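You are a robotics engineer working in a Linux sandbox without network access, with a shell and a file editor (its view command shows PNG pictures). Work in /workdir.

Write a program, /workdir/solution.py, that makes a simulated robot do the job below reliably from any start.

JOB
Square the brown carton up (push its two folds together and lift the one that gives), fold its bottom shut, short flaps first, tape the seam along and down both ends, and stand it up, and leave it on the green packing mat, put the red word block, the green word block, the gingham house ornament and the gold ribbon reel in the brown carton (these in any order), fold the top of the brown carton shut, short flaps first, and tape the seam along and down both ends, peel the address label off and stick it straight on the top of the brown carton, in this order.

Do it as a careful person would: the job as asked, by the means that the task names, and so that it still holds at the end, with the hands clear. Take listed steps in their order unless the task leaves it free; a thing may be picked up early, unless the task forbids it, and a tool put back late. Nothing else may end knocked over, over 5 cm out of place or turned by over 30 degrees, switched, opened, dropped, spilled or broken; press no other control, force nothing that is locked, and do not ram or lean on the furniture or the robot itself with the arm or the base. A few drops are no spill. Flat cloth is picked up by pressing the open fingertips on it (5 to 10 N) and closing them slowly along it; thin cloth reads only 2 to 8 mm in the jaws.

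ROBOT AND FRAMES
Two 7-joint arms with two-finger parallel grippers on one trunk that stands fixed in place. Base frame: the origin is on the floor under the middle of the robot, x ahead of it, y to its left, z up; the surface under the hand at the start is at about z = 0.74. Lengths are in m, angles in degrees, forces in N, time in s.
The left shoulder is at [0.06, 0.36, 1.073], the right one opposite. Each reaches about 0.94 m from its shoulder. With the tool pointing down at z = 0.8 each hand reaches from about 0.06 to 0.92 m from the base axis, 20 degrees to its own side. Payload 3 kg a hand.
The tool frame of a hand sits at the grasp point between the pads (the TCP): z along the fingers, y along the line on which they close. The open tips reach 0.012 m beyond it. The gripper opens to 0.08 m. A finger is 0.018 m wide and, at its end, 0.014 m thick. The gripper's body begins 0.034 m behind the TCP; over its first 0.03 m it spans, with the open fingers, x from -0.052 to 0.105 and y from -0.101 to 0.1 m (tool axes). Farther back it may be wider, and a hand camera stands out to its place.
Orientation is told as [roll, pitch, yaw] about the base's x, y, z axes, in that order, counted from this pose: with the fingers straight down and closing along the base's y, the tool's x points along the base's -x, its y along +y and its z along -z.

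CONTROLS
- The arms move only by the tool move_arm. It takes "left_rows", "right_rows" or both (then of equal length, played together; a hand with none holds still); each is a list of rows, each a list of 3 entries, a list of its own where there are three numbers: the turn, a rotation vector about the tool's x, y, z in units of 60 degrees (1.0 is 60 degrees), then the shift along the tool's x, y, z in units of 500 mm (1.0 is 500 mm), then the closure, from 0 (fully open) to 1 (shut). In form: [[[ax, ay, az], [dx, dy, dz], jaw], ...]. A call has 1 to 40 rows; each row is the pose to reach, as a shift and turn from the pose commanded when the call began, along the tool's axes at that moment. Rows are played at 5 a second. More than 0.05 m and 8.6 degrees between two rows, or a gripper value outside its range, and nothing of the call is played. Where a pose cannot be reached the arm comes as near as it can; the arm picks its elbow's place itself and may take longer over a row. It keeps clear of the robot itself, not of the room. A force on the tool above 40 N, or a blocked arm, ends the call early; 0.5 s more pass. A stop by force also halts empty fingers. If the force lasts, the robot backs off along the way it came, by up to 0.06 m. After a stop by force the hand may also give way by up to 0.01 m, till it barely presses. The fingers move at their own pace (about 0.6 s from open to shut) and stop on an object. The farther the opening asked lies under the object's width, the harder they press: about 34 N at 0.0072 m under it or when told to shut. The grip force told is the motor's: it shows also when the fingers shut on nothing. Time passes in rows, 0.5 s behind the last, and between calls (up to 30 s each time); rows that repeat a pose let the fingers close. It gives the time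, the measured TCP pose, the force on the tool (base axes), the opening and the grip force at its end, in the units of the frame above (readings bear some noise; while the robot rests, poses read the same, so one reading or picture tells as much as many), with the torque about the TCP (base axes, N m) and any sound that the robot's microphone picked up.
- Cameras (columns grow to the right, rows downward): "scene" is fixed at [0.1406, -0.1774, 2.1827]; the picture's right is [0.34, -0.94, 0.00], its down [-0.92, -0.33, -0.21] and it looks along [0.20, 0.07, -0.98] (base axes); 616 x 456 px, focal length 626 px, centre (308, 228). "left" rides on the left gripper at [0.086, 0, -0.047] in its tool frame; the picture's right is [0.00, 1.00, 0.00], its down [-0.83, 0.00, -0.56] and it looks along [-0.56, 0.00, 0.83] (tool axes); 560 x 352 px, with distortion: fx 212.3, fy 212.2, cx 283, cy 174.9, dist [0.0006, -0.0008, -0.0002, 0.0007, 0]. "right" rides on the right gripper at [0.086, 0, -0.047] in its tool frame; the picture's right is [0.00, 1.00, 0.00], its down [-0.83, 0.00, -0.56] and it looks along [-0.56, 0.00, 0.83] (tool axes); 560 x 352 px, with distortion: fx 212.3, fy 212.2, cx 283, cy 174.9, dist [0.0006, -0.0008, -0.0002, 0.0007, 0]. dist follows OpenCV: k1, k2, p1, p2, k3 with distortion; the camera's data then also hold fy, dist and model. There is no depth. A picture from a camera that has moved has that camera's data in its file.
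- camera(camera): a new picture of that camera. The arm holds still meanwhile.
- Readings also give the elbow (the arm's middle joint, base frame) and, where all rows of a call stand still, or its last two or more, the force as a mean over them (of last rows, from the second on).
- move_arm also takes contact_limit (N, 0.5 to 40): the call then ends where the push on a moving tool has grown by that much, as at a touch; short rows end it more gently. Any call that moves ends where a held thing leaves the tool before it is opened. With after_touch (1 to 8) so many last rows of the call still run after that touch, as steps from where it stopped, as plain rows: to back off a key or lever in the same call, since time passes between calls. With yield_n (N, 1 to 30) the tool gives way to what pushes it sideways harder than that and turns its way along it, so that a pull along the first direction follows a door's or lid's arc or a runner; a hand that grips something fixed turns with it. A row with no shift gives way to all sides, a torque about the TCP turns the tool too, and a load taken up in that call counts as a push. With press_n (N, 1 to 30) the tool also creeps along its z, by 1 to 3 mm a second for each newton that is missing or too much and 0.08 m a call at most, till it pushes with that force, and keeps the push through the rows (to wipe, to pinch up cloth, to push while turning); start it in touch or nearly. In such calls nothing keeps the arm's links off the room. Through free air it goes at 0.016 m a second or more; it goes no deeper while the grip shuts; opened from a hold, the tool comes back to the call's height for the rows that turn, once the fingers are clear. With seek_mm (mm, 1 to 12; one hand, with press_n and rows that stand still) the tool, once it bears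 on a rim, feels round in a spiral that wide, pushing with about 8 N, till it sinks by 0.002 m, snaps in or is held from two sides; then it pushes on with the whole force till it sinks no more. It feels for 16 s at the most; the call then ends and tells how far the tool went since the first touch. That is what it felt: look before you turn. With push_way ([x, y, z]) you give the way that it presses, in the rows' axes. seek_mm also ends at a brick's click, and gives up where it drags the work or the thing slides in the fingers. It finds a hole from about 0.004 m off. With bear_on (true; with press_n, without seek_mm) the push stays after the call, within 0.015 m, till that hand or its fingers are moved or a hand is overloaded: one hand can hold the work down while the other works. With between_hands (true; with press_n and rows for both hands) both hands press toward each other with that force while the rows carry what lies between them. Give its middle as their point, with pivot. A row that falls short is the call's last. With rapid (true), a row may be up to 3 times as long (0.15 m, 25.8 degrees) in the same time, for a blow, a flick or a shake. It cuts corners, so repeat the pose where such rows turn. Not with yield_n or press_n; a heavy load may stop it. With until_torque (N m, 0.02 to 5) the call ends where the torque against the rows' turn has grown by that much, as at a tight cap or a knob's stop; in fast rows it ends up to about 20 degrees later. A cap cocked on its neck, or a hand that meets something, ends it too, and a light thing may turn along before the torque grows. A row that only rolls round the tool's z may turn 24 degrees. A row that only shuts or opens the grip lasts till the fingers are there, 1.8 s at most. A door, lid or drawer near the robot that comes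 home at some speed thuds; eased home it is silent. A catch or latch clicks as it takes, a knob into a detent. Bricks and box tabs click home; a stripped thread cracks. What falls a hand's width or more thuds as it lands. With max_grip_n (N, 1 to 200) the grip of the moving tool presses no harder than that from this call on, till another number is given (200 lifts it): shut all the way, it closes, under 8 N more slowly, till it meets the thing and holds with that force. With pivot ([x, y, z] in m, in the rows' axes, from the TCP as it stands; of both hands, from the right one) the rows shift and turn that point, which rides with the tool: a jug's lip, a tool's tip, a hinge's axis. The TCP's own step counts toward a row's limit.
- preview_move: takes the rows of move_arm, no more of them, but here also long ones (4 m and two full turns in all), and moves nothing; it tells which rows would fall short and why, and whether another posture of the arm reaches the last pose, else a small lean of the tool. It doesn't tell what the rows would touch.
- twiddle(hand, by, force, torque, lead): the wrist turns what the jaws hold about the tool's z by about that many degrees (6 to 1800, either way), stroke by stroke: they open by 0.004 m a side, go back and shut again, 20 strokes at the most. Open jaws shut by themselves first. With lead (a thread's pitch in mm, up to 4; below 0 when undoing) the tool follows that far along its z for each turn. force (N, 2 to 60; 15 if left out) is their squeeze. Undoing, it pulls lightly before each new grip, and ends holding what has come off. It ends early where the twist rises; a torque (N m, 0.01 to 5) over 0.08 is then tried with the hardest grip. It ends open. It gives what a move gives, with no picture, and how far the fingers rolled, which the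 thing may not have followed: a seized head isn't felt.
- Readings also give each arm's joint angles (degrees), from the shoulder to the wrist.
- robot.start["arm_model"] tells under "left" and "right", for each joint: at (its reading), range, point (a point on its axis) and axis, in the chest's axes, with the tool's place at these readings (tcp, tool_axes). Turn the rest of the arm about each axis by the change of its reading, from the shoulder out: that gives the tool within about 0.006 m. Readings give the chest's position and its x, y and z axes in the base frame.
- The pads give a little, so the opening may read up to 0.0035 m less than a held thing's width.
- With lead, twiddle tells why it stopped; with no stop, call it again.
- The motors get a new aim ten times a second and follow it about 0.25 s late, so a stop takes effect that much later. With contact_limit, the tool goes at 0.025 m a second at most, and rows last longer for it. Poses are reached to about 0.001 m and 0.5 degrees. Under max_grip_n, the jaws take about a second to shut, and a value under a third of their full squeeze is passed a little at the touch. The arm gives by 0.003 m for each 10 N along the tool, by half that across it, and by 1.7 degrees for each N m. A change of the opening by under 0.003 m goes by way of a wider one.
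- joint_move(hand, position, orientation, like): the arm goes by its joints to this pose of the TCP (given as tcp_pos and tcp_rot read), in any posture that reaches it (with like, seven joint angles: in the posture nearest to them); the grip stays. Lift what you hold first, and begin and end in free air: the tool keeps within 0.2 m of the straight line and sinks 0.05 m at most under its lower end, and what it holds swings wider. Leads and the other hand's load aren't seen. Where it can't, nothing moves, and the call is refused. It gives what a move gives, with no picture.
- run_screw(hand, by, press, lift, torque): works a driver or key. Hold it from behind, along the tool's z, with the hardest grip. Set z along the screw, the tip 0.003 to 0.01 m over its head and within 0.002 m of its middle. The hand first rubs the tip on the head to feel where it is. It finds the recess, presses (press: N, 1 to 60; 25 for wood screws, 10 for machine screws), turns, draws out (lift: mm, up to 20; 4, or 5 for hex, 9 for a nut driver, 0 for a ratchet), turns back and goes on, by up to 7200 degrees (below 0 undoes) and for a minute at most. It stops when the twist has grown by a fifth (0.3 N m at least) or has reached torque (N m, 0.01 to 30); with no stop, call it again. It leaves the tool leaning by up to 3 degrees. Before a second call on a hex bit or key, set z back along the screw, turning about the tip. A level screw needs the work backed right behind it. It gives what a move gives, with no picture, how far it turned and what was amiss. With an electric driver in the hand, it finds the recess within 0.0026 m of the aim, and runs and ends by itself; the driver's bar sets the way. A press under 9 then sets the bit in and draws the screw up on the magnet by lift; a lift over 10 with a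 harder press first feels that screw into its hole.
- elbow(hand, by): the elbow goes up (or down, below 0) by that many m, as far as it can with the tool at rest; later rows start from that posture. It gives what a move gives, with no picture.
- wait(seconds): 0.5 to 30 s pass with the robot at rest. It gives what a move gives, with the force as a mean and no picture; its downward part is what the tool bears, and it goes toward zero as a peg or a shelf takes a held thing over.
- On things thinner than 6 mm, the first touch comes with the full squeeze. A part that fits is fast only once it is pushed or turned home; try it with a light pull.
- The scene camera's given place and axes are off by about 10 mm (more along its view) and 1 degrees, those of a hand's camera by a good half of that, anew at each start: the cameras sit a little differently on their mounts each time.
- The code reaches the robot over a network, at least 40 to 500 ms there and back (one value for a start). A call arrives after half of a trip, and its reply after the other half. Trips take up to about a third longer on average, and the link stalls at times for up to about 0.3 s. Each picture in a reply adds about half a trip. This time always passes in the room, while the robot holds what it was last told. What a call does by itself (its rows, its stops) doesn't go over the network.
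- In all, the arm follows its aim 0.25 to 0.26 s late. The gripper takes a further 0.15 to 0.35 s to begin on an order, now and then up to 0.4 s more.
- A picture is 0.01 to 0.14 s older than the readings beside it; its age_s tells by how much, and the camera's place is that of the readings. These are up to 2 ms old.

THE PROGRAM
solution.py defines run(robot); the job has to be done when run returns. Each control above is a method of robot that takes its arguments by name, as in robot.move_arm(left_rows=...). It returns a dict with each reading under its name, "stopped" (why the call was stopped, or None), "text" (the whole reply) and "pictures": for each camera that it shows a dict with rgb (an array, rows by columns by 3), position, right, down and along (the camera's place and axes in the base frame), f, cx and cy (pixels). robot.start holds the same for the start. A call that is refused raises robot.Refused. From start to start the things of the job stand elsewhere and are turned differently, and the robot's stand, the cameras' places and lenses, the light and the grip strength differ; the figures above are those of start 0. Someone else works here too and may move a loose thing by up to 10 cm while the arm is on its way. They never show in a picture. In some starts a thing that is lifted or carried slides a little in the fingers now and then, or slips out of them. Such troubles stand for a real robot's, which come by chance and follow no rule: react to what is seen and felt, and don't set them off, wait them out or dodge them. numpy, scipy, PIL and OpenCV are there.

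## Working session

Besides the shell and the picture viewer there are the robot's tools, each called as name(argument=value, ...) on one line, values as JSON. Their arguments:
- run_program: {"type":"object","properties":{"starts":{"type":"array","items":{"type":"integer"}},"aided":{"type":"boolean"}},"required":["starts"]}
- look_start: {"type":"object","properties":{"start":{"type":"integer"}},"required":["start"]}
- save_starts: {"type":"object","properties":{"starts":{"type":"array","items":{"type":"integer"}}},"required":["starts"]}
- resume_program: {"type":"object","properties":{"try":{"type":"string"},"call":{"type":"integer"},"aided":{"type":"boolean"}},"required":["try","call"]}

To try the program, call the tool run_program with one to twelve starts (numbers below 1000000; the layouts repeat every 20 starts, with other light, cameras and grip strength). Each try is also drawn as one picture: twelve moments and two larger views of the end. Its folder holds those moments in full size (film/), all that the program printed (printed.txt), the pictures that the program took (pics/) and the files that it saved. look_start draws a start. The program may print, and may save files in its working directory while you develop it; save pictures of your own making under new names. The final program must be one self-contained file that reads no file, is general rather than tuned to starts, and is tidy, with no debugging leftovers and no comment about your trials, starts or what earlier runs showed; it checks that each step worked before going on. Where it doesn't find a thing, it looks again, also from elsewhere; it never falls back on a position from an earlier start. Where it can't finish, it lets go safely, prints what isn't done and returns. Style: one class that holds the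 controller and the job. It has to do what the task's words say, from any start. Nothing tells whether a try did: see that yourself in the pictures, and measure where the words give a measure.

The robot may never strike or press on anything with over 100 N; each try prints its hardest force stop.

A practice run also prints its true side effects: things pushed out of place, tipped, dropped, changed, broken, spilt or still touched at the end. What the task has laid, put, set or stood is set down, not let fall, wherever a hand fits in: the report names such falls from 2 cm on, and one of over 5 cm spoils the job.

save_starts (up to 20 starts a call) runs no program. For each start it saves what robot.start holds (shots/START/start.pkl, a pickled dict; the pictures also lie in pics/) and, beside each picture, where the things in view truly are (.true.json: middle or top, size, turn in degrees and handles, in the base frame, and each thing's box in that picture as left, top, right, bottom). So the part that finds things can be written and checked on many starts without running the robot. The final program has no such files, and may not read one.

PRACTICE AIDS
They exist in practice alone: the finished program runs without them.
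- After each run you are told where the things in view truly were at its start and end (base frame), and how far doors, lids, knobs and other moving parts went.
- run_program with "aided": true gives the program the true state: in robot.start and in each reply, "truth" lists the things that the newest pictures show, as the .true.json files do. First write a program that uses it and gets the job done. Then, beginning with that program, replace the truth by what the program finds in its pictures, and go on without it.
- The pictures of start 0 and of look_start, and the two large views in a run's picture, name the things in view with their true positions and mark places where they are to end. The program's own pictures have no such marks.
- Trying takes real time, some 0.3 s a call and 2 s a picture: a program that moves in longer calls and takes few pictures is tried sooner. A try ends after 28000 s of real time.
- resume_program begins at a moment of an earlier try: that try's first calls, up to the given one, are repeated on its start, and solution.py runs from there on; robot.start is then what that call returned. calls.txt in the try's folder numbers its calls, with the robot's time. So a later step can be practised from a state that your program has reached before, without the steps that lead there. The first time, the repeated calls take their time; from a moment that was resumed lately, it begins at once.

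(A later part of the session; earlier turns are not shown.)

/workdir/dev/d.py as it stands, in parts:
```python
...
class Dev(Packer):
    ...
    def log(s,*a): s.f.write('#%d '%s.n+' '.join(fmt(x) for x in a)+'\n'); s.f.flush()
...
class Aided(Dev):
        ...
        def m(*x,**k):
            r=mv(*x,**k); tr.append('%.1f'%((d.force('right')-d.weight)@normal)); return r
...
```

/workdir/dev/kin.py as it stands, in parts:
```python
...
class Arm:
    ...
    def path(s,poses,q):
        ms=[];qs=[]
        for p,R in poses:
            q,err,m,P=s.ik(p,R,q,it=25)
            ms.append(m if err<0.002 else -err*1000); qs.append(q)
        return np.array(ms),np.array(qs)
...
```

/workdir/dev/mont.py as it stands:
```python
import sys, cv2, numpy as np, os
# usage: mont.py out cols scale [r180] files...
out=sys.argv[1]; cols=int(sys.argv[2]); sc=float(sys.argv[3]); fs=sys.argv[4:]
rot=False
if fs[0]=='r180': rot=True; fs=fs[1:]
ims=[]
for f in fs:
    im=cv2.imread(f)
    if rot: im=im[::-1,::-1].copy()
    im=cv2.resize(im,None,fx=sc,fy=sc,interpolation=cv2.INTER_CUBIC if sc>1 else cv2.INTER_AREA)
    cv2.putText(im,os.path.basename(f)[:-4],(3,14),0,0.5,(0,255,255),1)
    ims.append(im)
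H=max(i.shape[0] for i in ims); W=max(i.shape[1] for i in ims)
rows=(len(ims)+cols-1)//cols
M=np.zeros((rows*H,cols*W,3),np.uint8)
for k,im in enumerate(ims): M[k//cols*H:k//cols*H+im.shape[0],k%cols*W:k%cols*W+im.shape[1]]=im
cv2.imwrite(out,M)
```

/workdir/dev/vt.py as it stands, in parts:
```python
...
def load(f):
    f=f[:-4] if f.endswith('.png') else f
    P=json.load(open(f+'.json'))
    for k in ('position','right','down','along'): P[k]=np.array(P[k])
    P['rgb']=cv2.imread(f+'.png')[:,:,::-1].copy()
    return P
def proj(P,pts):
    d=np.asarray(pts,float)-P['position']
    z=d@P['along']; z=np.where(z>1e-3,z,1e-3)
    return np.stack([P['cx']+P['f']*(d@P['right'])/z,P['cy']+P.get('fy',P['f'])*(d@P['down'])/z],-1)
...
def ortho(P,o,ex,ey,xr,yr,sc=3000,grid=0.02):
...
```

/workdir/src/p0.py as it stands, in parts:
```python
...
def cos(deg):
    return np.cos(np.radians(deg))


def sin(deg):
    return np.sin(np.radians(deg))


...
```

run_program(starts=[21,23,25,26,28,29,31,37], aided=true)

```text
start 21: the program ran to its end; ended at 23 s after 22 calls; force stops 0; side effects: none; picture: runs/057_start21/film.png
truly, at the start (base frame, m): brown carton middle [0.397, -0.161, 0.742], turned -73.0 degrees; green packing mat top [0.466, -0.185, 0.74], turned -90.0 degrees; red word block middle [0.34, 0.088, 0.758], turned -98.0 degrees; brown carton inside top [0.354, -0.174, 0.818], turned -73.0 degrees; green word block middle [0.342, 0.201, 0.758], turned 87.0 degrees; gingham house ornament middle [0.513, 0.035, 0.751], turned -8.0 degrees; gold ribbon reel middle [0.44, 0.174, 0.754], turned -46.0 degrees; address label middle [0.633, 0.122, 0.815], turned -73.0 degrees; carton leaflet middle [0.827, -0.265, 0.873], turned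 -84.0 degrees; brown carton back top flap middle [0.526, -0.278, 0.751], turned to 0.0 degrees (shut 90.0, open 0.0); brown carton right top flap middle [0.532, -0.312, 0.744], turned to -0.0 degrees (shut 90.0, open 0.0); label feeder middle [0.669, 0.134, 0.777], turned -73.0 degrees; red tape gun middle [0.493, -0.475, 0.769], turned -8.0 degrees; brown carton back wall middle [0.441, -0.304, 0.751], turned to 178.0 degrees (shut 90.0, open 0.0); brown carton right wall middle [0.451, -0.338, 0.744], turned to 2.0 degrees (shut 90.0, open 0.0); brown carton front top flap middle [0.482, -0.134, 0.742], turned to 0.0 degrees (shut 90.0, open 0.0)
truly, at the end (base frame, m): green packing mat top [0.466, -0.185, 0.74], turned -90.0 degrees; red word block middle [0.34, 0.088, 0.758], turned -98.0 degrees; brown carton inside top [0.354, -0.174, 0.818], turned -73.0 degrees; green word block middle [0.342, 0.201, 0.758], turned 87.0 degrees; gingham house ornament middle [0.513, 0.035, 0.751], turned -8.0 degrees; gold ribbon reel middle [0.44, 0.174, 0.754], turned -46.0 degrees; address label middle [0.633, 0.122, 0.815], turned -73.0 degrees; label feeder middle [0.669, 0.134, 0.777], turned -73.0 degrees; red tape gun middle [0.493, -0.475, 0.769], turned -8.0 degrees; brown carton right wall middle [0.451, -0.338, 0.744], turned to 2.0 degrees (shut 90.0, open 0.0); brown carton right top flap middle [0.532, -0.312, 0.744], turned to -0.0 degrees (shut 90.0, open 0.0); brown carton back wall middle [0.441, -0.304, 0.751], turned to 178.0 degrees (shut 90.0, open 0.0); brown carton back top flap middle [0.526, -0.278, 0.751], turned to 0.0 degrees (shut 90.0, open 0.0); brown carton right bottom flap middle [0.37, -0.362, 0.744], turned to -0.0 degrees (shut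 90.0, open 0.0); brown carton back bottom flap middle [0.356, -0.33, 0.751], turned to 0.0 degrees (shut 90.0, open 0.0); brown carton left top flap middle [0.468, -0.102, 0.748], turned to 0.0 degrees (shut 90.0, open 0.0)
truly, parts that move: brown carton back top flap turns from 90 (shut) to 0 (open) degrees: 0 at the start, 0 to 0 on the way, 0 at the end; brown carton right top flap turns from 90 (shut) to 0 (open) degrees: -0 at the start, -0 to -0 on the way, -0 at the end; brown carton back wall turns from 90 (shut) to 0 (open) degrees: 178 at the start, 178 to 178 on the way, 178 at the end; brown carton right wall turns from 90 (shut) to 0 (open) degrees: 2 at the start, 2 to 2 on the way, 2 at the end; brown carton front top flap turns from 90 (shut) to 0 (open) degrees: 0 at the start, 0 to 0 on the way, 0 at the end; brown carton back bottom flap turns from 90 (shut) to 0 (open) degrees: 0 at the start, 0 to 0 on the way, 0 at the end; brown carton right bottom flap turns from 90 (shut) to 0 (open) degrees: -0 at the start, -0 to -0 on the way, -0 at the end; brown carton left top flap turns from 90 (shut) to 0 (open) degrees: 0 at the start, 0 to 0 on the way, 0 at the end

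start 23: the program ran to its end; ended at 21 s after 21 calls; force stops 0; side effects: none; picture: runs/057_start23/film.png
truly, at the start (base frame, m): brown carton middle [0.538, -0.194, 0.742], turned -58.0 degrees; green packing mat top [0.516, -0.235, 0.74], turned -90.0 degrees; red word block middle [0.42, 0.044, 0.758], turned -64.0 degrees; brown carton inside top [0.501, -0.218, 0.818], turned -58.0 degrees; green word block middle [0.406, 0.152, 0.758], turned -90.0 degrees; gingham house ornament middle [0.521, 0.051, 0.751], turned -126.0 degrees; gold ribbon reel middle [0.535, 0.152, 0.754], turned -126.0 degrees; address label middle [0.723, 0.031, 0.815], turned -75.0 degrees; brown carton back bottom flap middle [0.543, -0.368, 0.751], turned to 0.0 degrees (shut 90.0, open 0.0); brown carton back wall middle [0.618, -0.321, 0.751], turned to 178.0 degrees (shut 90.0, open 0.0); red tape gun middle [0.596, -0.574, 0.769], turned 16.0 degrees; brown carton front bottom flap middle [0.463, -0.241, 0.742], turned to 0.0 degrees (shut 90.0, open 0.0); brown carton back top flap middle [0.693, -0.274, 0.751], turned to 0.0 degrees (shut 90.0, open 0.0); brown carton left bottom flap middle [0.448, -0.209, 0.748], turned to 0.0 degrees (shut 90.0, open 0.0); label feeder middle [0.76, 0.041, 0.777], turned -75.0 degrees; brown carton left wall middle [0.52, -0.164, 0.748], turned to 2.0 degrees (shut 90.0, open 0.0)
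truly, at the end (base frame, m): brown carton middle [0.538, -0.194, 0.742], turned -58.0 degrees; green packing mat top [0.516, -0.235, 0.74], turned -90.0 degrees; red word block middle [0.42, 0.044, 0.758], turned -64.0 degrees; brown carton inside top [0.501, -0.218, 0.818], turned -58.0 degrees; green word block middle [0.406, 0.152, 0.758], turned -90.0 degrees; gingham house ornament middle [0.521, 0.051, 0.751], turned -126.0 degrees; gold ribbon reel middle [0.535, 0.152, 0.754], turned -126.0 degrees; address label middle [0.723, 0.031, 0.815], turned -75.0 degrees; red tape gun middle [0.596, -0.574, 0.769], turned 16.0 degrees; label feeder middle [0.76, 0.041, 0.777], turned -75.0 degrees; brown carton left top flap middle [0.592, -0.119, 0.748], turned to 0.0 degrees (shut 90.0, open 0.0); brown carton front top flap middle [0.614, -0.147, 0.742], turned to 0.0 degrees (shut 90.0, open 0.0); brown carton left wall middle [0.52, -0.164, 0.748], turned to 2.0 degrees (shut 90.0, open 0.0); brown carton right bottom flap middle [0.565, -0.396, 0.744], turned to -0.0 degrees (shut 90.0, open 0.0); brown carton right wall middle [0.637, -0.351, 0.744], turned to 2.0 degrees (shut 90.0, open 0.0); brown carton back bottom flap middle [0.543, -0.368, 0.751], turned to 0.0 degrees (shut 90.0, open 0.0)
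truly, parts that move: brown carton back bottom flap turns from 90 (shut) to 0 (open) degrees: 0 at the start, 0 to 0 on the way, 0 at the end; brown carton back wall turns from 90 (shut) to 0 (open) degrees: 178 at the start, 178 to 178 on the way, 178 at the end; brown carton front bottom flap turns from 90 (shut) to 0 (open) degrees: 0 at the start, 0 to 0 on the way, 0 at the end; brown carton back top flap turns from 90 (shut) to 0 (open) degrees: 0 at the start, 0 to 0 on the way, 0 at the end; brown carton left bottom flap turns from 90 (shut) to 0 (open) degrees: 0 at the start, 0 to 0 on the way, 0 at the end; brown carton left wall turns from 90 (shut) to 0 (open) degrees: 2 at the start, 2 to 2 on the way, 2 at the end; brown carton left top flap turns from 90 (shut) to 0 (open) degrees: 0 at the start, 0 to 0 on the way, 0 at the end; brown carton front top flap turns from 90 (shut) to 0 (open) degrees: 0 at the start, 0 to 0 on the way, 0 at the end

start 25: the program ran to its end; ended at 34 s after 22 calls; force stops 0; side effects: none; picture: runs/057_start25/film.png
truly, at the start (base frame, m): green packing mat top [0.466, -0.135, 0.74], turned -90.0 degrees; red word block middle [0.505, 0.267, 0.758], turned 0.0 degrees; brown carton inside top [0.372, -0.055, 0.818], turned -56.0 degrees; gingham house ornament middle [0.526, 0.181, 0.751], turned 36.0 degrees; address label middle [0.68, 0.125, 0.815], turned -60.0 degrees; brown carton back top flap middle [0.566, -0.105, 0.751], turned to 0.0 degrees (shut 90.0, open 0.0); brown carton back wall middle [0.492, -0.155, 0.751], turned to 178.0 degrees (shut 90.0, open 0.0); brown carton back bottom flap middle [0.419, -0.204, 0.751], turned to 0.0 degrees (shut 90.0, open 0.0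); carton leaflet middle [0.826, -0.181, 0.873], turned -93.0 degrees; label feeder middle [0.713, 0.144, 0.777], turned -60.0 degrees; brown carton front top flap middle [0.483, 0.019, 0.742], turned to 0.0 degrees (shut 90.0, open 0.0); brown carton left top flap middle [0.46, 0.046, 0.748], turned to 0.0 degrees (shut 90.0, open 0.0); brown carton left wall middle [0.389, -0.001, 0.748], turned to 2.0 degrees (shut 90.0, open 0.0); brown carton front bottom flap middle [0.335, -0.08, 0.742], turned to 0.0 degrees (shut 90.0, open 0.0); brown carton left bottom flap middle [0.319, -0.048, 0.748], turned to 0.0 degrees (shut 90.0, open 0.0); red tape gun middle [0.493, -0.472, 0.769], turned 20.0 degrees
truly, at the end (base frame, m): green packing mat top [0.466, -0.135, 0.74], turned -90.0 degrees; red word block middle [0.505, 0.267, 0.758], turned 0.0 degrees; brown carton inside top [0.372, -0.055, 0.818], turned -56.0 degrees; gingham house ornament middle [0.526, 0.181, 0.751], turned 36.0 degrees; address label middle [0.68, 0.125, 0.815], turned -60.0 degrees; label feeder middle [0.713, 0.144, 0.777], turned -60.0 degrees; red tape gun middle [0.493, -0.472, 0.769], turned 20.0 degrees; carton leaflet middle [0.826, -0.181, 0.873], turned -93.0 degrees; brown carton front top flap middle [0.483, 0.019, 0.742], turned to 0.0 degrees (shut 90.0, open 0.0); brown carton back top flap middle [0.566, -0.105, 0.751], turned to 0.0 degrees (shut 90.0, open 0.0); brown carton left top flap middle [0.46, 0.046, 0.748], turned to 0.0 degrees (shut 90.0, open 0.0); brown carton right top flap middle [0.582, -0.136, 0.744], turned to -0.0 degrees (shut 90.0, open 0.0); brown carton right bottom flap middle [0.441, -0.231, 0.744], turned to -0.0 degrees (shut 90.0, open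 0.0); brown carton right wall middle [0.512, -0.184, 0.744], turned to 2.0 degrees (shut 90.0, open 0.0); brown carton back bottom flap middle [0.419, -0.204, 0.751], turned to 0.0 degrees (shut 90.0, open 0.0); red t-shirt middle [0.426, -0.813, 0.762], its own corners (two of the hem, then the upper outer ends) [[0.482, -0.767, 0.756], [0.479, -0.799, 0.741], [0.423, -0.784, 0.741], [0.48, -0.916, 0.741]], the middle of its top edge [0.392, -0.829, 0.744], 23% lying open
truly, parts that move: brown carton back top flap turns from 90 (shut) to 0 (open) degrees: 0 at the start, 0 to 0 on the way, 0 at the end; brown carton back wall turns from 90 (shut) to 0 (open) degrees: 178 at the start, 178 to 178 on the way, 178 at the end; brown carton back bottom flap turns from 90 (shut) to 0 (open) degrees: 0 at the start, 0 to 0 on the way, 0 at the end; brown carton front top flap turns from 90 (shut) to 0 (open) degrees: 0 at the start, 0 to 0 on the way, 0 at the end; brown carton left top flap turns from 90 (shut) to 0 (open) degrees: 0 at the start, 0 to 0 on the way, 0 at the end; brown carton left wall turns from 90 (shut) to 0 (open) degrees: 2 at the start, 2 to 2 on the way, 2 at the end; brown carton front bottom flap turns from 90 (shut) to 0 (open) degrees: 0 at the start, 0 to 0 on the way, 0 at the end; brown carton left bottom flap turns from 90 (shut) to 0 (open) degrees: 0 at the start, 0 to 0 on the way, 0 at the end

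start 26: the program ran to its end; ended at 24 s after 22 calls; force stops 0; side effects: none; picture: runs/057_start26/film.png
truly, at the start (base frame, m): brown carton middle [0.499, -0.117, 0.742], turned -58.0 degrees; green packing mat top [0.466, -0.185, 0.74], turned -90.0 degrees; red word block middle [0.386, 0.069, 0.758], turned -143.0 degrees; brown carton inside top [0.461, -0.14, 0.818], turned -58.0 degrees; green word block middle [0.341, 0.173, 0.758], turned 46.0 degrees; gingham house ornament middle [0.503, 0.115, 0.751], turned -47.0 degrees; gold ribbon reel middle [0.514, 0.214, 0.754], turned -178.0 degrees; address label middle [0.633, 0.108, 0.815], turned -59.0 degrees; label feeder middle [0.665, 0.128, 0.777], turned -59.0 degrees; brown carton back wall middle [0.579, -0.243, 0.751], turned to 178.0 degrees (shut 90.0, open 0.0); brown carton back bottom flap middle [0.504, -0.291, 0.751], turned to 0.0 degrees (shut 90.0, open 0.0); brown carton front bottom flap middle [0.424, -0.164, 0.742], turned to 0.0 degrees (shut 90.0, open 0.0); brown carton left bottom flap middle [0.408, -0.132, 0.748], turned to 0.0 degrees (shut 90.0, open 0.0); brown carton left wall middle [0.48, -0.087, 0.748], turned to 2.0 degrees (shut 90.0, open 0.0); brown carton back top flap middle [0.654, -0.196, 0.751], turned to 0.0 degrees (shut 90.0, open 0.0); brown carton left top flap middle [0.552, -0.041, 0.748], turned to 0.0 degrees (shut 90.0, open 0.0)
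truly, at the end (base frame, m): brown carton middle [0.499, -0.117, 0.742], turned -58.0 degrees; green packing mat top [0.466, -0.185, 0.74], turned -90.0 degrees; red word block middle [0.386, 0.069, 0.758], turned -143.0 degrees; brown carton inside top [0.461, -0.14, 0.818], turned -58.0 degrees; green word block middle [0.341, 0.173, 0.758], turned 46.0 degrees; gingham house ornament middle [0.503, 0.115, 0.751], turned -47.0 degrees; gold ribbon reel middle [0.514, 0.214, 0.754], turned -178.0 degrees; address label middle [0.633, 0.108, 0.815], turned -59.0 degrees; label feeder middle [0.665, 0.128, 0.777], turned -59.0 degrees; red tape gun middle [0.512, -0.481, 0.769], turned -10.0 degrees; brown carton left top flap middle [0.552, -0.041, 0.748], turned to 0.0 degrees (shut 90.0, open 0.0); brown carton right bottom flap middle [0.526, -0.318, 0.744], turned to -0.0 degrees (shut 90.0, open 0.0); brown carton front top flap middle [0.574, -0.069, 0.742], turned to 0.0 degrees (shut 90.0, open 0.0); carton leaflet middle [0.875, -0.123, 0.873], turned -90.0 degrees; brown carton back bottom flap middle [0.504, -0.291, 0.751], turned to 0.0 degrees (shut 90.0, open 0.0); brown carton right wall middle [0.598, -0.273, 0.744], turned to 2.0 degrees (shut 90.0, open 0.0)
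truly, parts that move: brown carton back wall turns from 90 (shut) to 0 (open) degrees: 178 at the start, 178 to 178 on the way, 178 at the end; brown carton back bottom flap turns from 90 (shut) to 0 (open) degrees: 0 at the start, 0 to 0 on the way, 0 at the end; brown carton front bottom flap turns from 90 (shut) to 0 (open) degrees: 0 at the start, 0 to 0 on the way, 0 at the end; brown carton left bottom flap turns from 90 (shut) to 0 (open) degrees: 0 at the start, 0 to 0 on the way, 0 at the end; brown carton left wall turns from 90 (shut) to 0 (open) degrees: 2 at the start, 2 to 2 on the way, 2 at the end; brown carton back top flap turns from 90 (shut) to 0 (open) degrees: 0 at the start, 0 to 0 on the way, 0 at the end; brown carton left top flap turns from 90 (shut) to 0 (open) degrees: 0 at the start, 0 to 0 on the way, 0 at the end; brown carton front top flap turns from 90 (shut) to 0 (open) degrees: 0 at the start, 0 to 0 on the way, 0 at the end

start 28: the program ran to its end; ended at 27 s after 22 calls; force stops 0; side effects: none; picture: runs/057_start28/film.png
truly, at the start (base frame, m): brown carton middle [0.505, -0.078, 0.742], turned -66.0 degrees; green packing mat top [0.516, -0.085, 0.74], turned -90.0 degrees; red word block middle [0.397, 0.192, 0.758], turned 143.0 degrees; brown carton inside top [0.464, -0.096, 0.818], turned -66.0 degrees; green word block middle [0.397, 0.37, 0.758], turned 133.0 degrees; gingham house ornament middle [0.5, 0.166, 0.751], turned 4.0 degrees; gold ribbon reel middle [0.507, 0.303, 0.754], turned -47.0 degrees; address label middle [0.702, 0.217, 0.815], turned -126.0 degrees; brown carton back wall middle [0.565, -0.215, 0.751], turned to 178.0 degrees (shut 90.0, open 0.0); brown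 carton left wall middle [0.491, -0.046, 0.748], turned to 2.0 degrees (shut 90.0, open 0.0); brown carton back bottom flap middle [0.484, -0.251, 0.751], turned to 0.0 degrees (shut 90.0, open 0.0); brown carton back top flap middle [0.647, -0.18, 0.751], turned to 0.0 degrees (shut 90.0, open 0.0); brown carton front bottom flap middle [0.424, -0.114, 0.742], turned to 0.0 degrees (shut 90.0, open 0.0); brown carton front top flap middle [0.586, -0.042, 0.742], turned to 0.0 degrees (shut 90.0, open 0.0); brown carton left bottom flap middle [0.413, -0.08, 0.748], turned to 0.0 degrees (shut 90.0, open 0.0); brown carton left top flap middle [0.568, -0.012, 0.748], turned to 0.0 degrees (shut 90.0, open 0.0)
truly, at the end (base frame, m): green packing mat top [0.516, -0.085, 0.74], turned -90.0 degrees; red word block middle [0.397, 0.192, 0.758], turned 143.0 degrees; brown carton inside top [0.464, -0.096, 0.818], turned -66.0 degrees; green word block middle [0.397, 0.37, 0.758], turned 133.0 degrees; gingham house ornament middle [0.5, 0.166, 0.751], turned 4.0 degrees; address label middle [0.702, 0.217, 0.815], turned -126.0 degrees; label feeder middle [0.733, 0.195, 0.777], turned -126.0 degrees; red tape gun middle [0.605, -0.387, 0.769], turned 21.0 degrees; brown carton right top flap middle [0.657, -0.213, 0.744], turned to -0.0 degrees (shut 90.0, open 0.0); brown carton right bottom flap middle [0.502, -0.282, 0.744], turned to -0.0 degrees (shut 90.0, open 0.0); brown carton back wall middle [0.565, -0.215, 0.751], turned to 178.0 degrees (shut 90.0, open 0.0); brown carton back top flap middle [0.647, -0.18, 0.751], turned to 0.0 degrees (shut 90.0, open 0.0); brown carton back bottom flap middle [0.484, -0.251, 0.751], turned to 0.0 degrees (shut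 90.0, open 0.0); carton leaflet middle [0.892, -0.199, 0.873], turned -90.0 degrees; brown carton left top flap middle [0.568, -0.012, 0.748], turned to 0.0 degrees (shut 90.0, open 0.0); brown carton front top flap middle [0.586, -0.042, 0.742], turned to 0.0 degrees (shut 90.0, open 0.0)
truly, parts that move: brown carton back wall turns from 90 (shut) to 0 (open) degrees: 178 at the start, 178 to 178 on the way, 178 at the end; brown carton left wall turns from 90 (shut) to 0 (open) degrees: 2 at the start, 2 to 2 on the way, 2 at the end; brown carton back bottom flap turns from 90 (shut) to 0 (open) degrees: 0 at the start, 0 to 0 on the way, 0 at the end; brown carton back top flap turns from 90 (shut) to 0 (open) degrees: 0 at the start, 0 to 0 on the way, 0 at the end; brown carton front bottom flap turns from 90 (shut) to 0 (open) degrees: 0 at the start, 0 to 0 on the way, 0 at the end; brown carton front top flap turns from 90 (shut) to 0 (open) degrees: 0 at the start, 0 to 0 on the way, 0 at the end; brown carton left bottom flap turns from 90 (shut) to 0 (open) degrees: 0 at the start, 0 to 0 on the way, 0 at the end; brown carton left top flap turns from 90 (shut) to 0 (open) degrees: 0 at the start, 0 to 0 on the way, 0 at the end

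start 29: the program ran to its end; ended at 31 s after 22 calls; force stops 0; side effects: none; picture: runs/057_start29/film.png
truly, at the start (base frame, m): brown carton middle [0.625, -0.002, 0.742], turned -91.0 degrees; green packing mat top [0.516, -0.085, 0.74], turned -90.0 degrees; red word block middle [0.438, 0.134, 0.758], turned -152.0 degrees; brown carton inside top [0.58, -0.002, 0.818], turned -91.0 degrees; green word block middle [0.446, 0.38, 0.758], turned 58.0 degrees; gingham house ornament middle [0.552, 0.314, 0.751], turned -9.0 degrees; gold ribbon reel middle [0.391, 0.261, 0.754], turned -7.0 degrees; address label middle [0.693, 0.223, 0.815], turned -82.0 degrees; brown carton back wall middle [0.623, -0.152, 0.751], turned to 178.0 degrees (shut 90.0, open 0.0); brown carton back bottom flap middle [0.534, -0.151, 0.751], turned to 0.0 degrees (shut 90.0, open 0.0); brown carton back top flap middle [0.712, -0.153, 0.751], turned to 0.0 degrees (shut 90.0, open 0.0); red tape gun middle [0.521, -0.325, 0.769], turned 3.0 degrees; carton leaflet middle [0.885, -0.192, 0.873], turned -106.0 degrees; brown carton front bottom flap middle [0.536, -0.001, 0.742], turned to 0.0 degrees (shut 90.0, open 0.0); brown carton front top flap middle [0.713, -0.003, 0.742], turned to 0.0 degrees (shut 90.0, open 0.0); brown carton left wall middle [0.625, 0.033, 0.748], turned to 2.0 degrees (shut 90.0, open 0.0)
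truly, at the end (base frame, m): brown carton middle [0.625, -0.002, 0.742], turned -91.0 degrees; green packing mat top [0.516, -0.085, 0.74], turned -90.0 degrees; red word block middle [0.438, 0.134, 0.758], turned -152.0 degrees; brown carton inside top [0.58, -0.002, 0.818], turned -91.0 degrees; gingham house ornament middle [0.552, 0.314, 0.751], turned -9.0 degrees; gold ribbon reel middle [0.391, 0.261, 0.754], turned -7.0 degrees; address label middle [0.693, 0.223, 0.815], turned -82.0 degrees; label feeder middle [0.73, 0.229, 0.777], turned -82.0 degrees; red tape gun middle [0.521, -0.325, 0.769], turned 3.0 degrees; brown carton left top flap middle [0.71, 0.032, 0.748], turned to 0.0 degrees (shut 90.0, open 0.0); brown carton right wall middle [0.622, -0.187, 0.744], turned to 2.0 degrees (shut 90.0, open 0.0); brown carton back bottom flap middle [0.534, -0.151, 0.751], turned to 0.0 degrees (shut 90.0, open 0.0); brown carton back wall middle [0.623, -0.152, 0.751], turned to 178.0 degrees (shut 90.0, open 0.0); brown carton left wall middle [0.625, 0.033, 0.748], turned to 2.0 degrees (shut 90.0, open 0.0); brown carton front top flap middle [0.713, -0.003, 0.742], turned to 0.0 degrees (shut 90.0, open 0.0); brown carton right top flap middle [0.707, -0.188, 0.744], turned to -0.0 degrees (shut 90.0, open 0.0)
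truly, parts that move: brown carton back wall turns from 90 (shut) to 0 (open) degrees: 178 at the start, 178 to 178 on the way, 178 at the end; brown carton back bottom flap turns from 90 (shut) to 0 (open) degrees: 0 at the start, 0 to 0 on the way, 0 at the end; brown carton back top flap turns from 90 (shut) to 0 (open) degrees: 0 at the start, 0 to 0 on the way, 0 at the end; brown carton front bottom flap turns from 90 (shut) to 0 (open) degrees: 0 at the start, 0 to 0 on the way, 0 at the end; brown carton front top flap turns from 90 (shut) to 0 (open) degrees: 0 at the start, 0 to 0 on the way, 0 at the end; brown carton left wall turns from 90 (shut) to 0 (open) degrees: 2 at the start, 2 to 2 on the way, 2 at the end; brown carton left bottom flap turns from 90 (shut) to 0 (open) degrees: 0 at the start, 0 to 0 on the way, 0 at the end; brown carton left top flap turns from 90 (shut) to 0 (open) degrees: 0 at the start, 0 to 0 on the way, 0 at the end

start 31: the program ran to its end; ended at 31 s after 21 calls; force stops 0; side effects: none; picture: runs/057_start31/film.png
truly, at the start (base frame, m): brown carton middle [0.666, -0.128, 0.742], turned -147.0 degrees; green packing mat top [0.566, -0.185, 0.74], turned -90.0 degrees; red word block middle [0.44, 0.097, 0.758], turned 170.0 degrees; brown carton inside top [0.642, -0.091, 0.818], turned -147.0 degrees; green word block middle [0.432, 0.179, 0.758], turned -26.0 degrees; gingham house ornament middle [0.454, -0.003, 0.751], turned 96.0 degrees; gold ribbon reel middle [0.646, 0.231, 0.754], turned -152.0 degrees; address label middle [0.684, 0.115, 0.815], turned -90.0 degrees; label feeder middle [0.722, 0.115, 0.777], turned -90.0 degrees; brown carton back wall middle [0.54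, -0.209, 0.751], turned to 178.0 degrees (shut 90.0, open 0.0); brown carton back top flap middle [0.588, -0.284, 0.751], turned to 0.0 degrees (shut 90.0, open 0.0); brown carton back bottom flap middle [0.492, -0.134, 0.751], turned to 0.0 degrees (shut 90.0, open 0.0); brown carton front top flap middle [0.714, -0.203, 0.742], turned to 0.0 degrees (shut 90.0, open 0.0); brown carton left wall middle [0.695, -0.109, 0.748], turned to 2.0 degrees (shut 90.0, open 0.0); brown carton left top flap middle [0.741, -0.181, 0.748], turned to 0.0 degrees (shut 90.0, open 0.0); brown carton front bottom flap middle [0.618, -0.053, 0.742], turned to 0.0 degrees (shut 90.0, open 0.0)
truly, at the end (base frame, m): green packing mat top [0.566, -0.185, 0.74], turned -90.0 degrees; red word block middle [0.44, 0.097, 0.758], turned 170.0 degrees; brown carton inside top [0.642, -0.091, 0.818], turned -147.0 degrees; green word block middle [0.432, 0.179, 0.758], turned -26.0 degrees; gingham house ornament middle [0.454, -0.003, 0.751], turned 96.0 degrees; gold ribbon reel middle [0.646, 0.231, 0.754], turned -152.0 degrees; address label middle [0.684, 0.115, 0.815], turned -90.0 degrees; red tape gun middle [0.585, -0.488, 0.769], turned 6.0 degrees; brown carton front bottom flap middle [0.618, -0.053, 0.742], turned to 0.0 degrees (shut 90.0, open 0.0); brown carton back bottom flap middle [0.492, -0.134, 0.751], turned to 0.0 degrees (shut 90.0, open 0.0); brown carton left bottom flap middle [0.649, -0.038, 0.748], turned to 0.0 degrees (shut 90.0, open 0.0); brown carton back wall middle [0.54, -0.209, 0.751], turned to 178.0 degrees (shut 90.0, open 0.0); brown carton left wall middle [0.695, -0.109, 0.748], turned to 2.0 degrees (shut 90.0, open 0.0); label feeder middle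 [0.722, 0.115, 0.777], turned -90.0 degrees; brown carton back top flap middle [0.588, -0.284, 0.751], turned to 0.0 degrees (shut 90.0, open 0.0); brown carton front top flap middle [0.714, -0.203, 0.742], turned to 0.0 degrees (shut 90.0, open 0.0)
truly, parts that move: brown carton back wall turns from 90 (shut) to 0 (open) degrees: 178 at the start, 178 to 178 on the way, 178 at the end; brown carton back top flap turns from 90 (shut) to 0 (open) degrees: 0 at the start, 0 to 0 on the way, 0 at the end; brown carton back bottom flap turns from 90 (shut) to 0 (open) degrees: 0 at the start, 0 to 0 on the way, 0 at the end; brown carton front top flap turns from 90 (shut) to 0 (open) degrees: 0 at the start, 0 to 0 on the way, 0 at the end; brown carton left wall turns from 90 (shut) to 0 (open) degrees: 2 at the start, 2 to 2 on the way, 2 at the end; brown carton left top flap turns from 90 (shut) to 0 (open) degrees: 0 at the start, 0 to 0 on the way, 0 at the end; brown carton front bottom flap turns from 90 (shut) to 0 (open) degrees: 0 at the start, 0 to 0 on the way, 0 at the end; brown carton left bottom flap turns from 90 (shut) to 0 (open) degrees: 0 at the start, 0 to 0 on the way, 0 at the end

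start 37: the program ran to its end; ended at 29 s after 22 calls; force stops 0; side effects: none; picture: runs/057_start37/film.png
truly, at the start (base frame, m): green packing mat top [0.466, -0.135, 0.74], turned -90.0 degrees; red word block middle [0.344, 0.081, 0.758], turned -18.0 degrees; brown carton inside top [0.339, -0.111, 0.818], turned -86.0 degrees; green word block middle [0.546, 0.285, 0.758], turned -180.0 degrees; gingham house ornament middle [0.503, 0.141, 0.751], turned -41.0 degrees; gold ribbon reel middle [0.383, 0.215, 0.754], turned -145.0 degrees; address label middle [0.672, 0.141, 0.815], turned -106.0 degrees; carton leaflet middle [0.845, -0.233, 0.873], turned -85.0 degrees; label feeder middle [0.708, 0.13, 0.777], turned -106.0 degrees; brown carton back top flap middle [0.483, -0.251, 0.751], turned to 0.0 degrees (shut 90.0, open 0.0); brown carton right top flap middle [0.481, -0.286, 0.744], turned to -0.0 degrees (shut 90.0, open 0.0); red tape gun middle [0.526, -0.461, 0.769], turned -11.0 degrees; brown carton front top flap middle [0.472, -0.101, 0.742], turned to 0.0 degrees (shut 90.0, open 0.0); brown carton back wall middle [0.394, -0.257, 0.751], turned to 178.0 degrees (shut 90.0, open 0.0); brown carton left top flap middle [0.465, -0.067, 0.748], turned to 0.0 degrees (shut 90.0, open 0.0); brown carton right wall middle [0.397, -0.293, 0.744], turned to 2.0 degrees (shut 90.0, open 0.0)
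truly, at the end (base frame, m): green packing mat top [0.466, -0.135, 0.74], turned -90.0 degrees; red word block middle [0.344, 0.081, 0.758], turned -18.0 degrees; brown carton inside top [0.339, -0.111, 0.818], turned -86.0 degrees; green word block middle [0.546, 0.285, 0.758], turned -180.0 degrees; gingham house ornament middle [0.503, 0.141, 0.751], turned -41.0 degrees; gold ribbon reel middle [0.383, 0.215, 0.754], turned -145.0 degrees; address label middle [0.672, 0.141, 0.815], turned -106.0 degrees; label feeder middle [0.708, 0.13, 0.777], turned -106.0 degrees; red tape gun middle [0.526, -0.461, 0.769], turned -11.0 degrees; brown carton right top flap middle [0.481, -0.286, 0.744], turned to -0.0 degrees (shut 90.0, open 0.0); brown carton back top flap middle [0.483, -0.251, 0.751], turned to 0.0 degrees (shut 90.0, open 0.0); brown carton right wall middle [0.397, -0.293, 0.744], turned to 2.0 degrees (shut 90.0, open 0.0); brown carton back wall middle [0.394, -0.257, 0.751], turned to 178.0 degrees (shut 90.0, open 0.0); carton leaflet middle [0.845, -0.233, 0.873], turned -85.0 degrees; brown carton right bottom flap middle [0.312, -0.299, 0.744], turned to -0.0 degrees (shut 90.0, open 0.0); brown carton left top flap middle [0.465, -0.067, 0.748], turned to 0.0 degrees (shut 90.0, open 0.0)
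truly, parts that move: brown carton back top flap turns from 90 (shut) to 0 (open) degrees: 0 at the start, 0 to 0 on the way, 0 at the end; brown carton right top flap turns from 90 (shut) to 0 (open) degrees: -0 at the start, -0 to -0 on the way, -0 at the end; brown carton front top flap turns from 90 (shut) to 0 (open) degrees: 0 at the start, 0 to 0 on the way, 0 at the end; brown carton back wall turns from 90 (shut) to 0 (open) degrees: 178 at the start, 178 to 178 on the way, 178 at the end; brown carton left top flap turns from 90 (shut) to 0 (open) degrees: 0 at the start, 0 to 0 on the way, 0 at the end; brown carton right wall turns from 90 (shut) to 0 (open) degrees: 2 at the start, 2 to 2 on the way, 2 at the end; brown carton left wall turns from 90 (shut) to 0 (open) degrees: 2 at the start, 2 to 2 on the way, 2 at the end; brown carton right bottom flap turns from 90 (shut) to 0 (open) degrees: -0 at the start, -0 to -0 on the way, -0 at the end
```

```bash
cd /workdir; for r in $(ls -d runs/* | tail -8); do echo $r $(stat -c %y $r/log.txt | cut -c12-19) $(cat $r/log.txt | cut -c1-150); done
```

```text
runs/057_start21 02:01:48 #6 [24,4,17,117,-4,64,-27] [9,-20,-9,144,-10,59,-64] #9 [25,-5,18,132,20,46,23] [3,-27,-8,152,13,60,-18] #12 [15,4,9,125,49,57,64] [-6,2,-14,123,32,82,37] #22 END t=22
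runs/057_start23 02:02:29 #6 [30,16,13,100,-7,70,-25] [1,-11,-7,135,-9,58,-72] #9 [31,7,12,118,16,47,27] [-3,-16,-7,142,14,60,-24] #12 [21,14,6,112,48,57,68] [-11,13,-13,109,32,88,36] #21 EXC Trouble('the left arm cannot get there: it found no way there; nothing moved') [('guarded', 824), ('job', 904), ('swing', 258)] [23,27,5,94,7, #21 END t=20
runs/057_start25 02:02:00 #6 [16,-2,21,124,-3,63,-32] [13,-20,-7,143,-9,60,-58] #9 [16,-10,22,138,24,47,16] [8,-27,-5,152,15,58,-12] #12 [7,1,12,128,48,60,60] [-2,0,-12,127,35,79,41] #22 END t=33
runs/057_start26 02:01:54 #6 [23,4,18,117,-5,65,-26] [11,-20,-11,144,-11,59,-64] #9 [24,-5,19,132,20,45,23] [5,-27,-10,152,12,59,-17] #12 [14,3,10,125,49,56,64] [-4,2,-16,123,32,82,37] #22 END t=23
runs/057_start28 02:02:36 #6 [14,1,16,121,-4,63,-38] [17,-10,-6,133,-7,60,-55] #9 [13,-8,16,134,22,50,9] [14,-17,-5,144,18,55,-7] #12 [4,7,7,120,44,65,58] [4,6,-12,119,39,77,45] #22 END t=26
runs/057_start29 02:01:58 #6 [14,1,16,121,-5,63,-38] [14,-10,-2,133,-6,60,-55] #9 [13,-7,16,134,22,50,9] [10,-17,-1,144,18,55,-8] #12 [4,6,7,120,44,65,58] [1,6,-9,119,38,77,46] #22 END t=30
runs/057_start31 02:02:40 #6 [19,18,18,99,-9,70,-30] [7,-3,-7,126,-7,59,-66] #9 [20,9,16,116,15,50,21] [4,-9,-8,134,16,59,-19] #12 [12,19,9,105,44,61,67] [-4,18,-15,103,36,87,40] #21 EXC Trouble('the left arm cannot get there: it found no way there; nothing moved') [('guarded', 824), ('job', 904), ('swing', 258)] [28,22,8,102,9 #21 END t=29
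runs/057_start37 02:02:40 #6 [19,-2,18,124,-3,63,-32] [10,-20,-3,143,-7,59,-60] #9 [19,-10,19,138,23,47,16] [5,-27,-2,152,17,58,-13] #12 [9,1,9,128,48,60,60] [-6,0,-9,127,35,79,41] #22 END t=28
```

```bash
cd /workdir
cat > dev/v0.py <<'E'
import sys,glob; sys.path.insert(0,'/workdir/dev')
from vt import *
def col(P,p,r=0.006):
    g=np.array([(a,b,0) for a in np.linspace(-r,r,9) for b in np.linspace(-r,r,9)])+p
    uv=np.round(proj(P,g)).astype(int)
    if uv.min()<0 or uv[:,0].max()>559 or uv[:,1].max()>235: return '-'*17
    L=np.log(P['rgb'][uv[:,1],uv[:,0]]+4.0); m=np.median(L,0)
    return '%3d %+.2f %+.2f  '%(np.exp(m[1]),m[0]-m[1],m[1]-m[2])
print('wood mat carton label feeder hub roll')
for r in sorted(glob.glob('runs/057*')):
  for f in ('p008_left','p009_right'):
    P=load(r+'/'+f); T=P['truth']; m=np.array(T['green packing mat']['top']); s=1 if 'left' in f else -1
    t=T['brown carton inside']; u=np.array([np.cos(np.radians(t['yaw'])),np.sin(np.radians(t['yaw'])),0]); c=np.array(t['top'])*[1,1,0]+0.044*np.cross([0,0,1],u)+u*0.075+[0,0,0.748]
    l=T['address label']; a=np.array([-np.sin(np.radians(l['yaw'])),np.cos(np.radians(l['yaw'])),0]); g=T['red tape gun']; gx=np.array([np.cos(np.radians(g['yaw'])),np.sin(np.radians(g['yaw'])),0]); gy=np.cross([0,0,1],gx); h=np.array(g['handles'][0])+[0,0,0.029]
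    o=[col(P,m+[-0.175,0.1*s,0]),col(P,m+[-0.145,0.185*s,0]),col(P,c)]
    o+=[col(P,np.array(l['centre'])+0.005*a,0.015),col(P,np.array(l['centre'])+0.07*a)] if s>0 else [col(P,h+gx*0.12+gy*0.026,0.015),col(P,h+gx*0.12+gy*0.07,0.003)]
    print(r[-2:],*o,np.round(P['dist'],3),round(P['f']))
E
python3 dev/v0.py; python3 dev/mont.py view/a.png 4 0.8 runs/057_start26/p0{02,03,05,06,08,09,11,12,16,18,20,22}*.png
```

```text
wood mat carton label feeder hub roll
21 ----------------- 100 -0.46 +0.19   111 +0.20 +0.34   ----------------- ----------------- [ 0.001 -0.001 -0.     0.001  0.   ] 212
21 -----------------  83 -0.38 +0.16   103 +0.22 +0.33    59 +0.99 +0.11   100 +0.40 +0.65   [ 0.001 -0.001 -0.     0.001  0.   ] 212
23 ----------------- 106 -0.40 +0.18   108 +0.25 +0.35   ----------------- ----------------- [ 0.001 -0.001 -0.     0.001  0.   ] 212
23 ----------------- 126 -0.41 +0.20   114 +0.24 +0.34    64 +1.03 +0.11    68 +0.78 +0.39   [ 0.001 -0.001 -0.     0.001  0.   ] 212
25 -----------------  76 -0.32 +0.19    95 +0.27 +0.33   ----------------- ----------------- [ 0.001 -0.001 -0.     0.001  0.   ] 212
25 ----------------- 105 -0.36 +0.19    98 +0.29 +0.35    61 +1.05 +0.10   106 +0.47 +0.76   [ 0.001 -0.001 -0.     0.001  0.   ] 212
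26 -----------------  95 -0.43 +0.14   105 +0.21 +0.31   ----------------- ----------------- [ 0.001 -0.001 -0.     0.001  0.   ] 212
26 ----------------- 100 -0.40 +0.14   108 +0.24 +0.30    62 +1.00 +0.07    94 +0.46 +0.54   [ 0.001 -0.001 -0.     0.001  0.   ] 212
28 ----------------- 118 -0.47 +0.16   129 +0.18 +0.30   ----------------- ----------------- [ 0.001 -0.001 -0.     0.001  0.   ] 212
28 ----------------- 103 -0.45 +0.13   126 +0.19 +0.30    72 +0.94 +0.06   122 +0.37 +0.61   [ 0.001 -0.001 -0.     0.001  0.   ] 212
29 -----------------  95 -0.43 +0.17   103 +0.20 +0.34   ----------------- ----------------- [ 0.001 -0.001 -0.     0.001  0.   ] 212
29 -----------------  88 -0.50 +0.17   106 +0.16 +0.32    59 +0.88 +0.09   103 +0.29 +0.45   [ 0.001 -0.001 -0.     0.001  0.   ] 212
31 -----------------  72 -0.33 +0.20   115 +0.27 +0.39   217 +0.04 +0.06   ----------------- [ 0.001 -0.001 -0.     0.001  0.   ] 212
31 ----------------- 136 -0.34 +0.25   138 +0.29 +0.40    79 +1.06 +0.16    82 +1.00 +0.16   [ 0.001 -0.001 -0.     0.001  0.   ] 212
37 -----------------  82 -0.38 +0.13   105 +0.21 +0.28   ----------------- ----------------- [ 0.001 -0.001 -0.     0.001  0.   ] 212
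37 ----------------- 149 +0.16 +0.27   131 +0.17 +0.27    83 +0.92 +0.04   142 +0.34 +0.64   [ 0.001 -0.001 -0.     0.001  0.   ] 212
```

View /workdir/view/a.png

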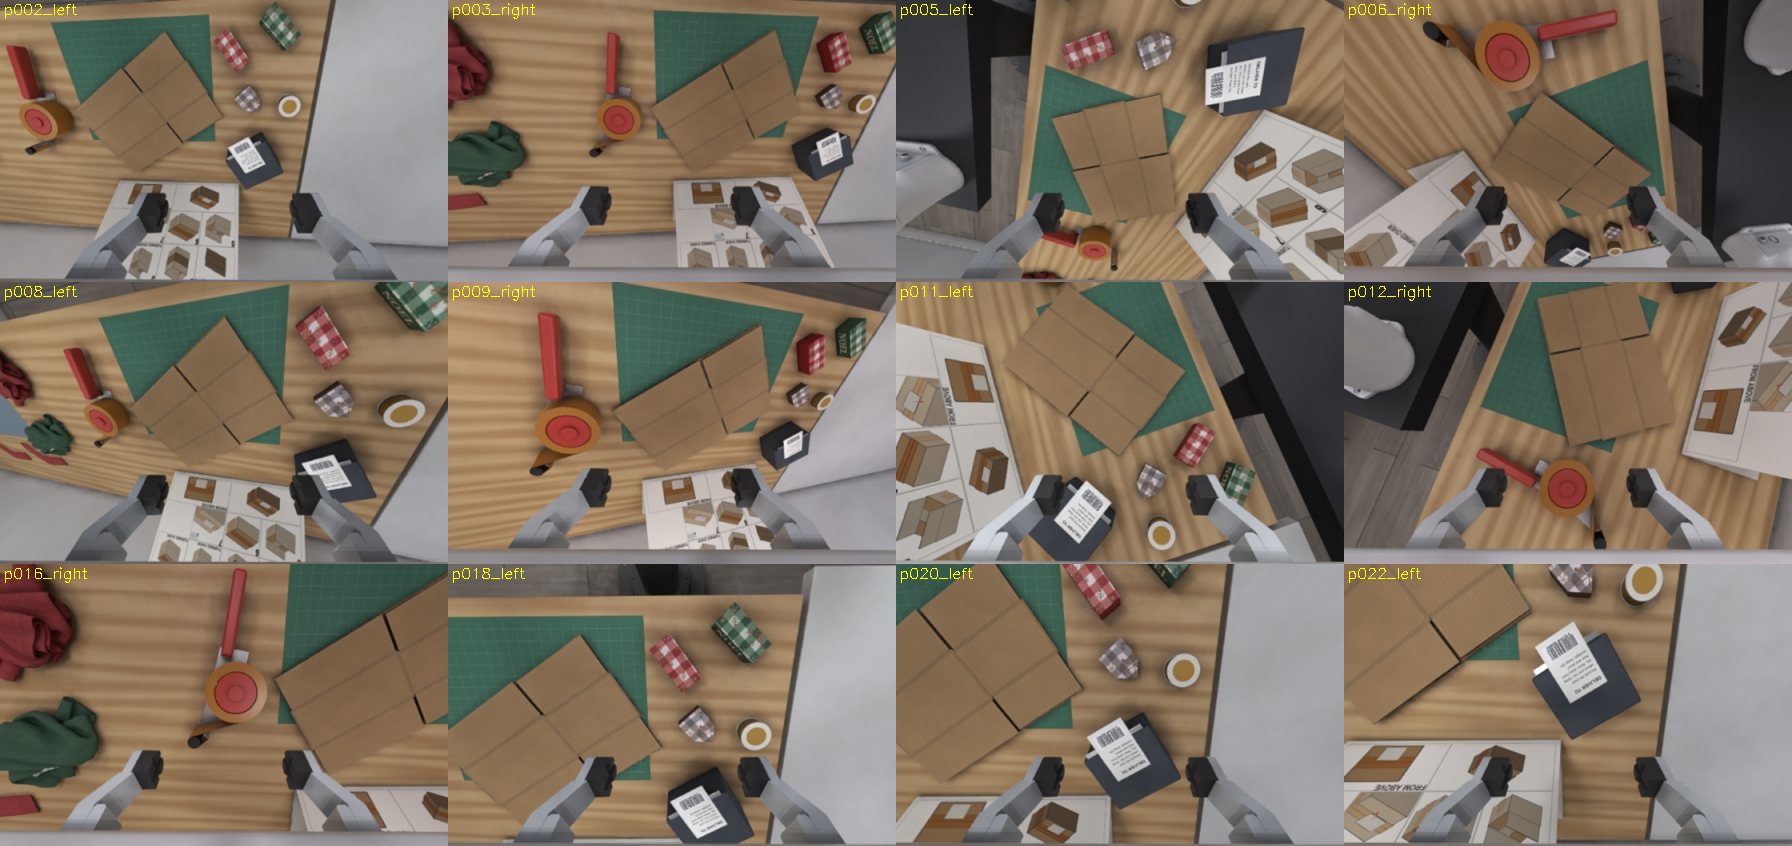

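```bash
cd /workdir; cat > /tmp/a.py <<'E'
import sys; sys.path.insert(0,'/workdir/dev')
from vt import *
ims=[]
hd=lambda d:np.array([np.cos(np.radians(d)),np.sin(np.radians(d)),0])
for r in ('21','28'):
    P=load('runs/057_start%s/p020_left'%r); t=P['truth']['gingham house ornament']
    ims.append(ortho(P,np.array(t['centre'])+[0,0,.011],hd(t['yaw']+90),hd(t['yaw']+180),(-0.05,0.05),(-0.05,0.05),4000,0.01))
    t=P['truth']['gold ribbon reel']
    ims.append(ortho(P,np.array(t['centre'])+[0,0,.014],hd(0),hd(90),(-0.05,0.05),(-0.05,0.05),4000,0.01))
a=np.hstack([i[:400,:400] for i in ims])
P=load('runs/057_start21/p016_right'); t=P['truth']['red tape gun']
b=ortho(P,np.array(t['handles'][0])+[0,0,.022],hd(t['yaw']),hd(t['yaw']+90),(-0.08,0.27),(-0.08,0.12),2200,0.02)[:440,:770]
P=load('runs/057_start21/p003_right'); t=P['truth']['brown carton inside']; u=hd(t['yaw']); v=hd(t['yaw']+90)
c=ortho(P,np.array(t['top'])*[1,1,0]+0.044*v+u*0.075+[0,0,0.749],u,v,(-0.22,0.22),(-0.14,0.14),1880,0.02)[:527,:828]
M=np.zeros((930,1600,3),np.uint8); M[:400]=a; M[400:840,:770]=b; M[400:927,770:770+c.shape[1]]=c; cv2.imwrite('view/a.png',M)
E
python3 /tmp/a.py
```

```text
(no output)
```

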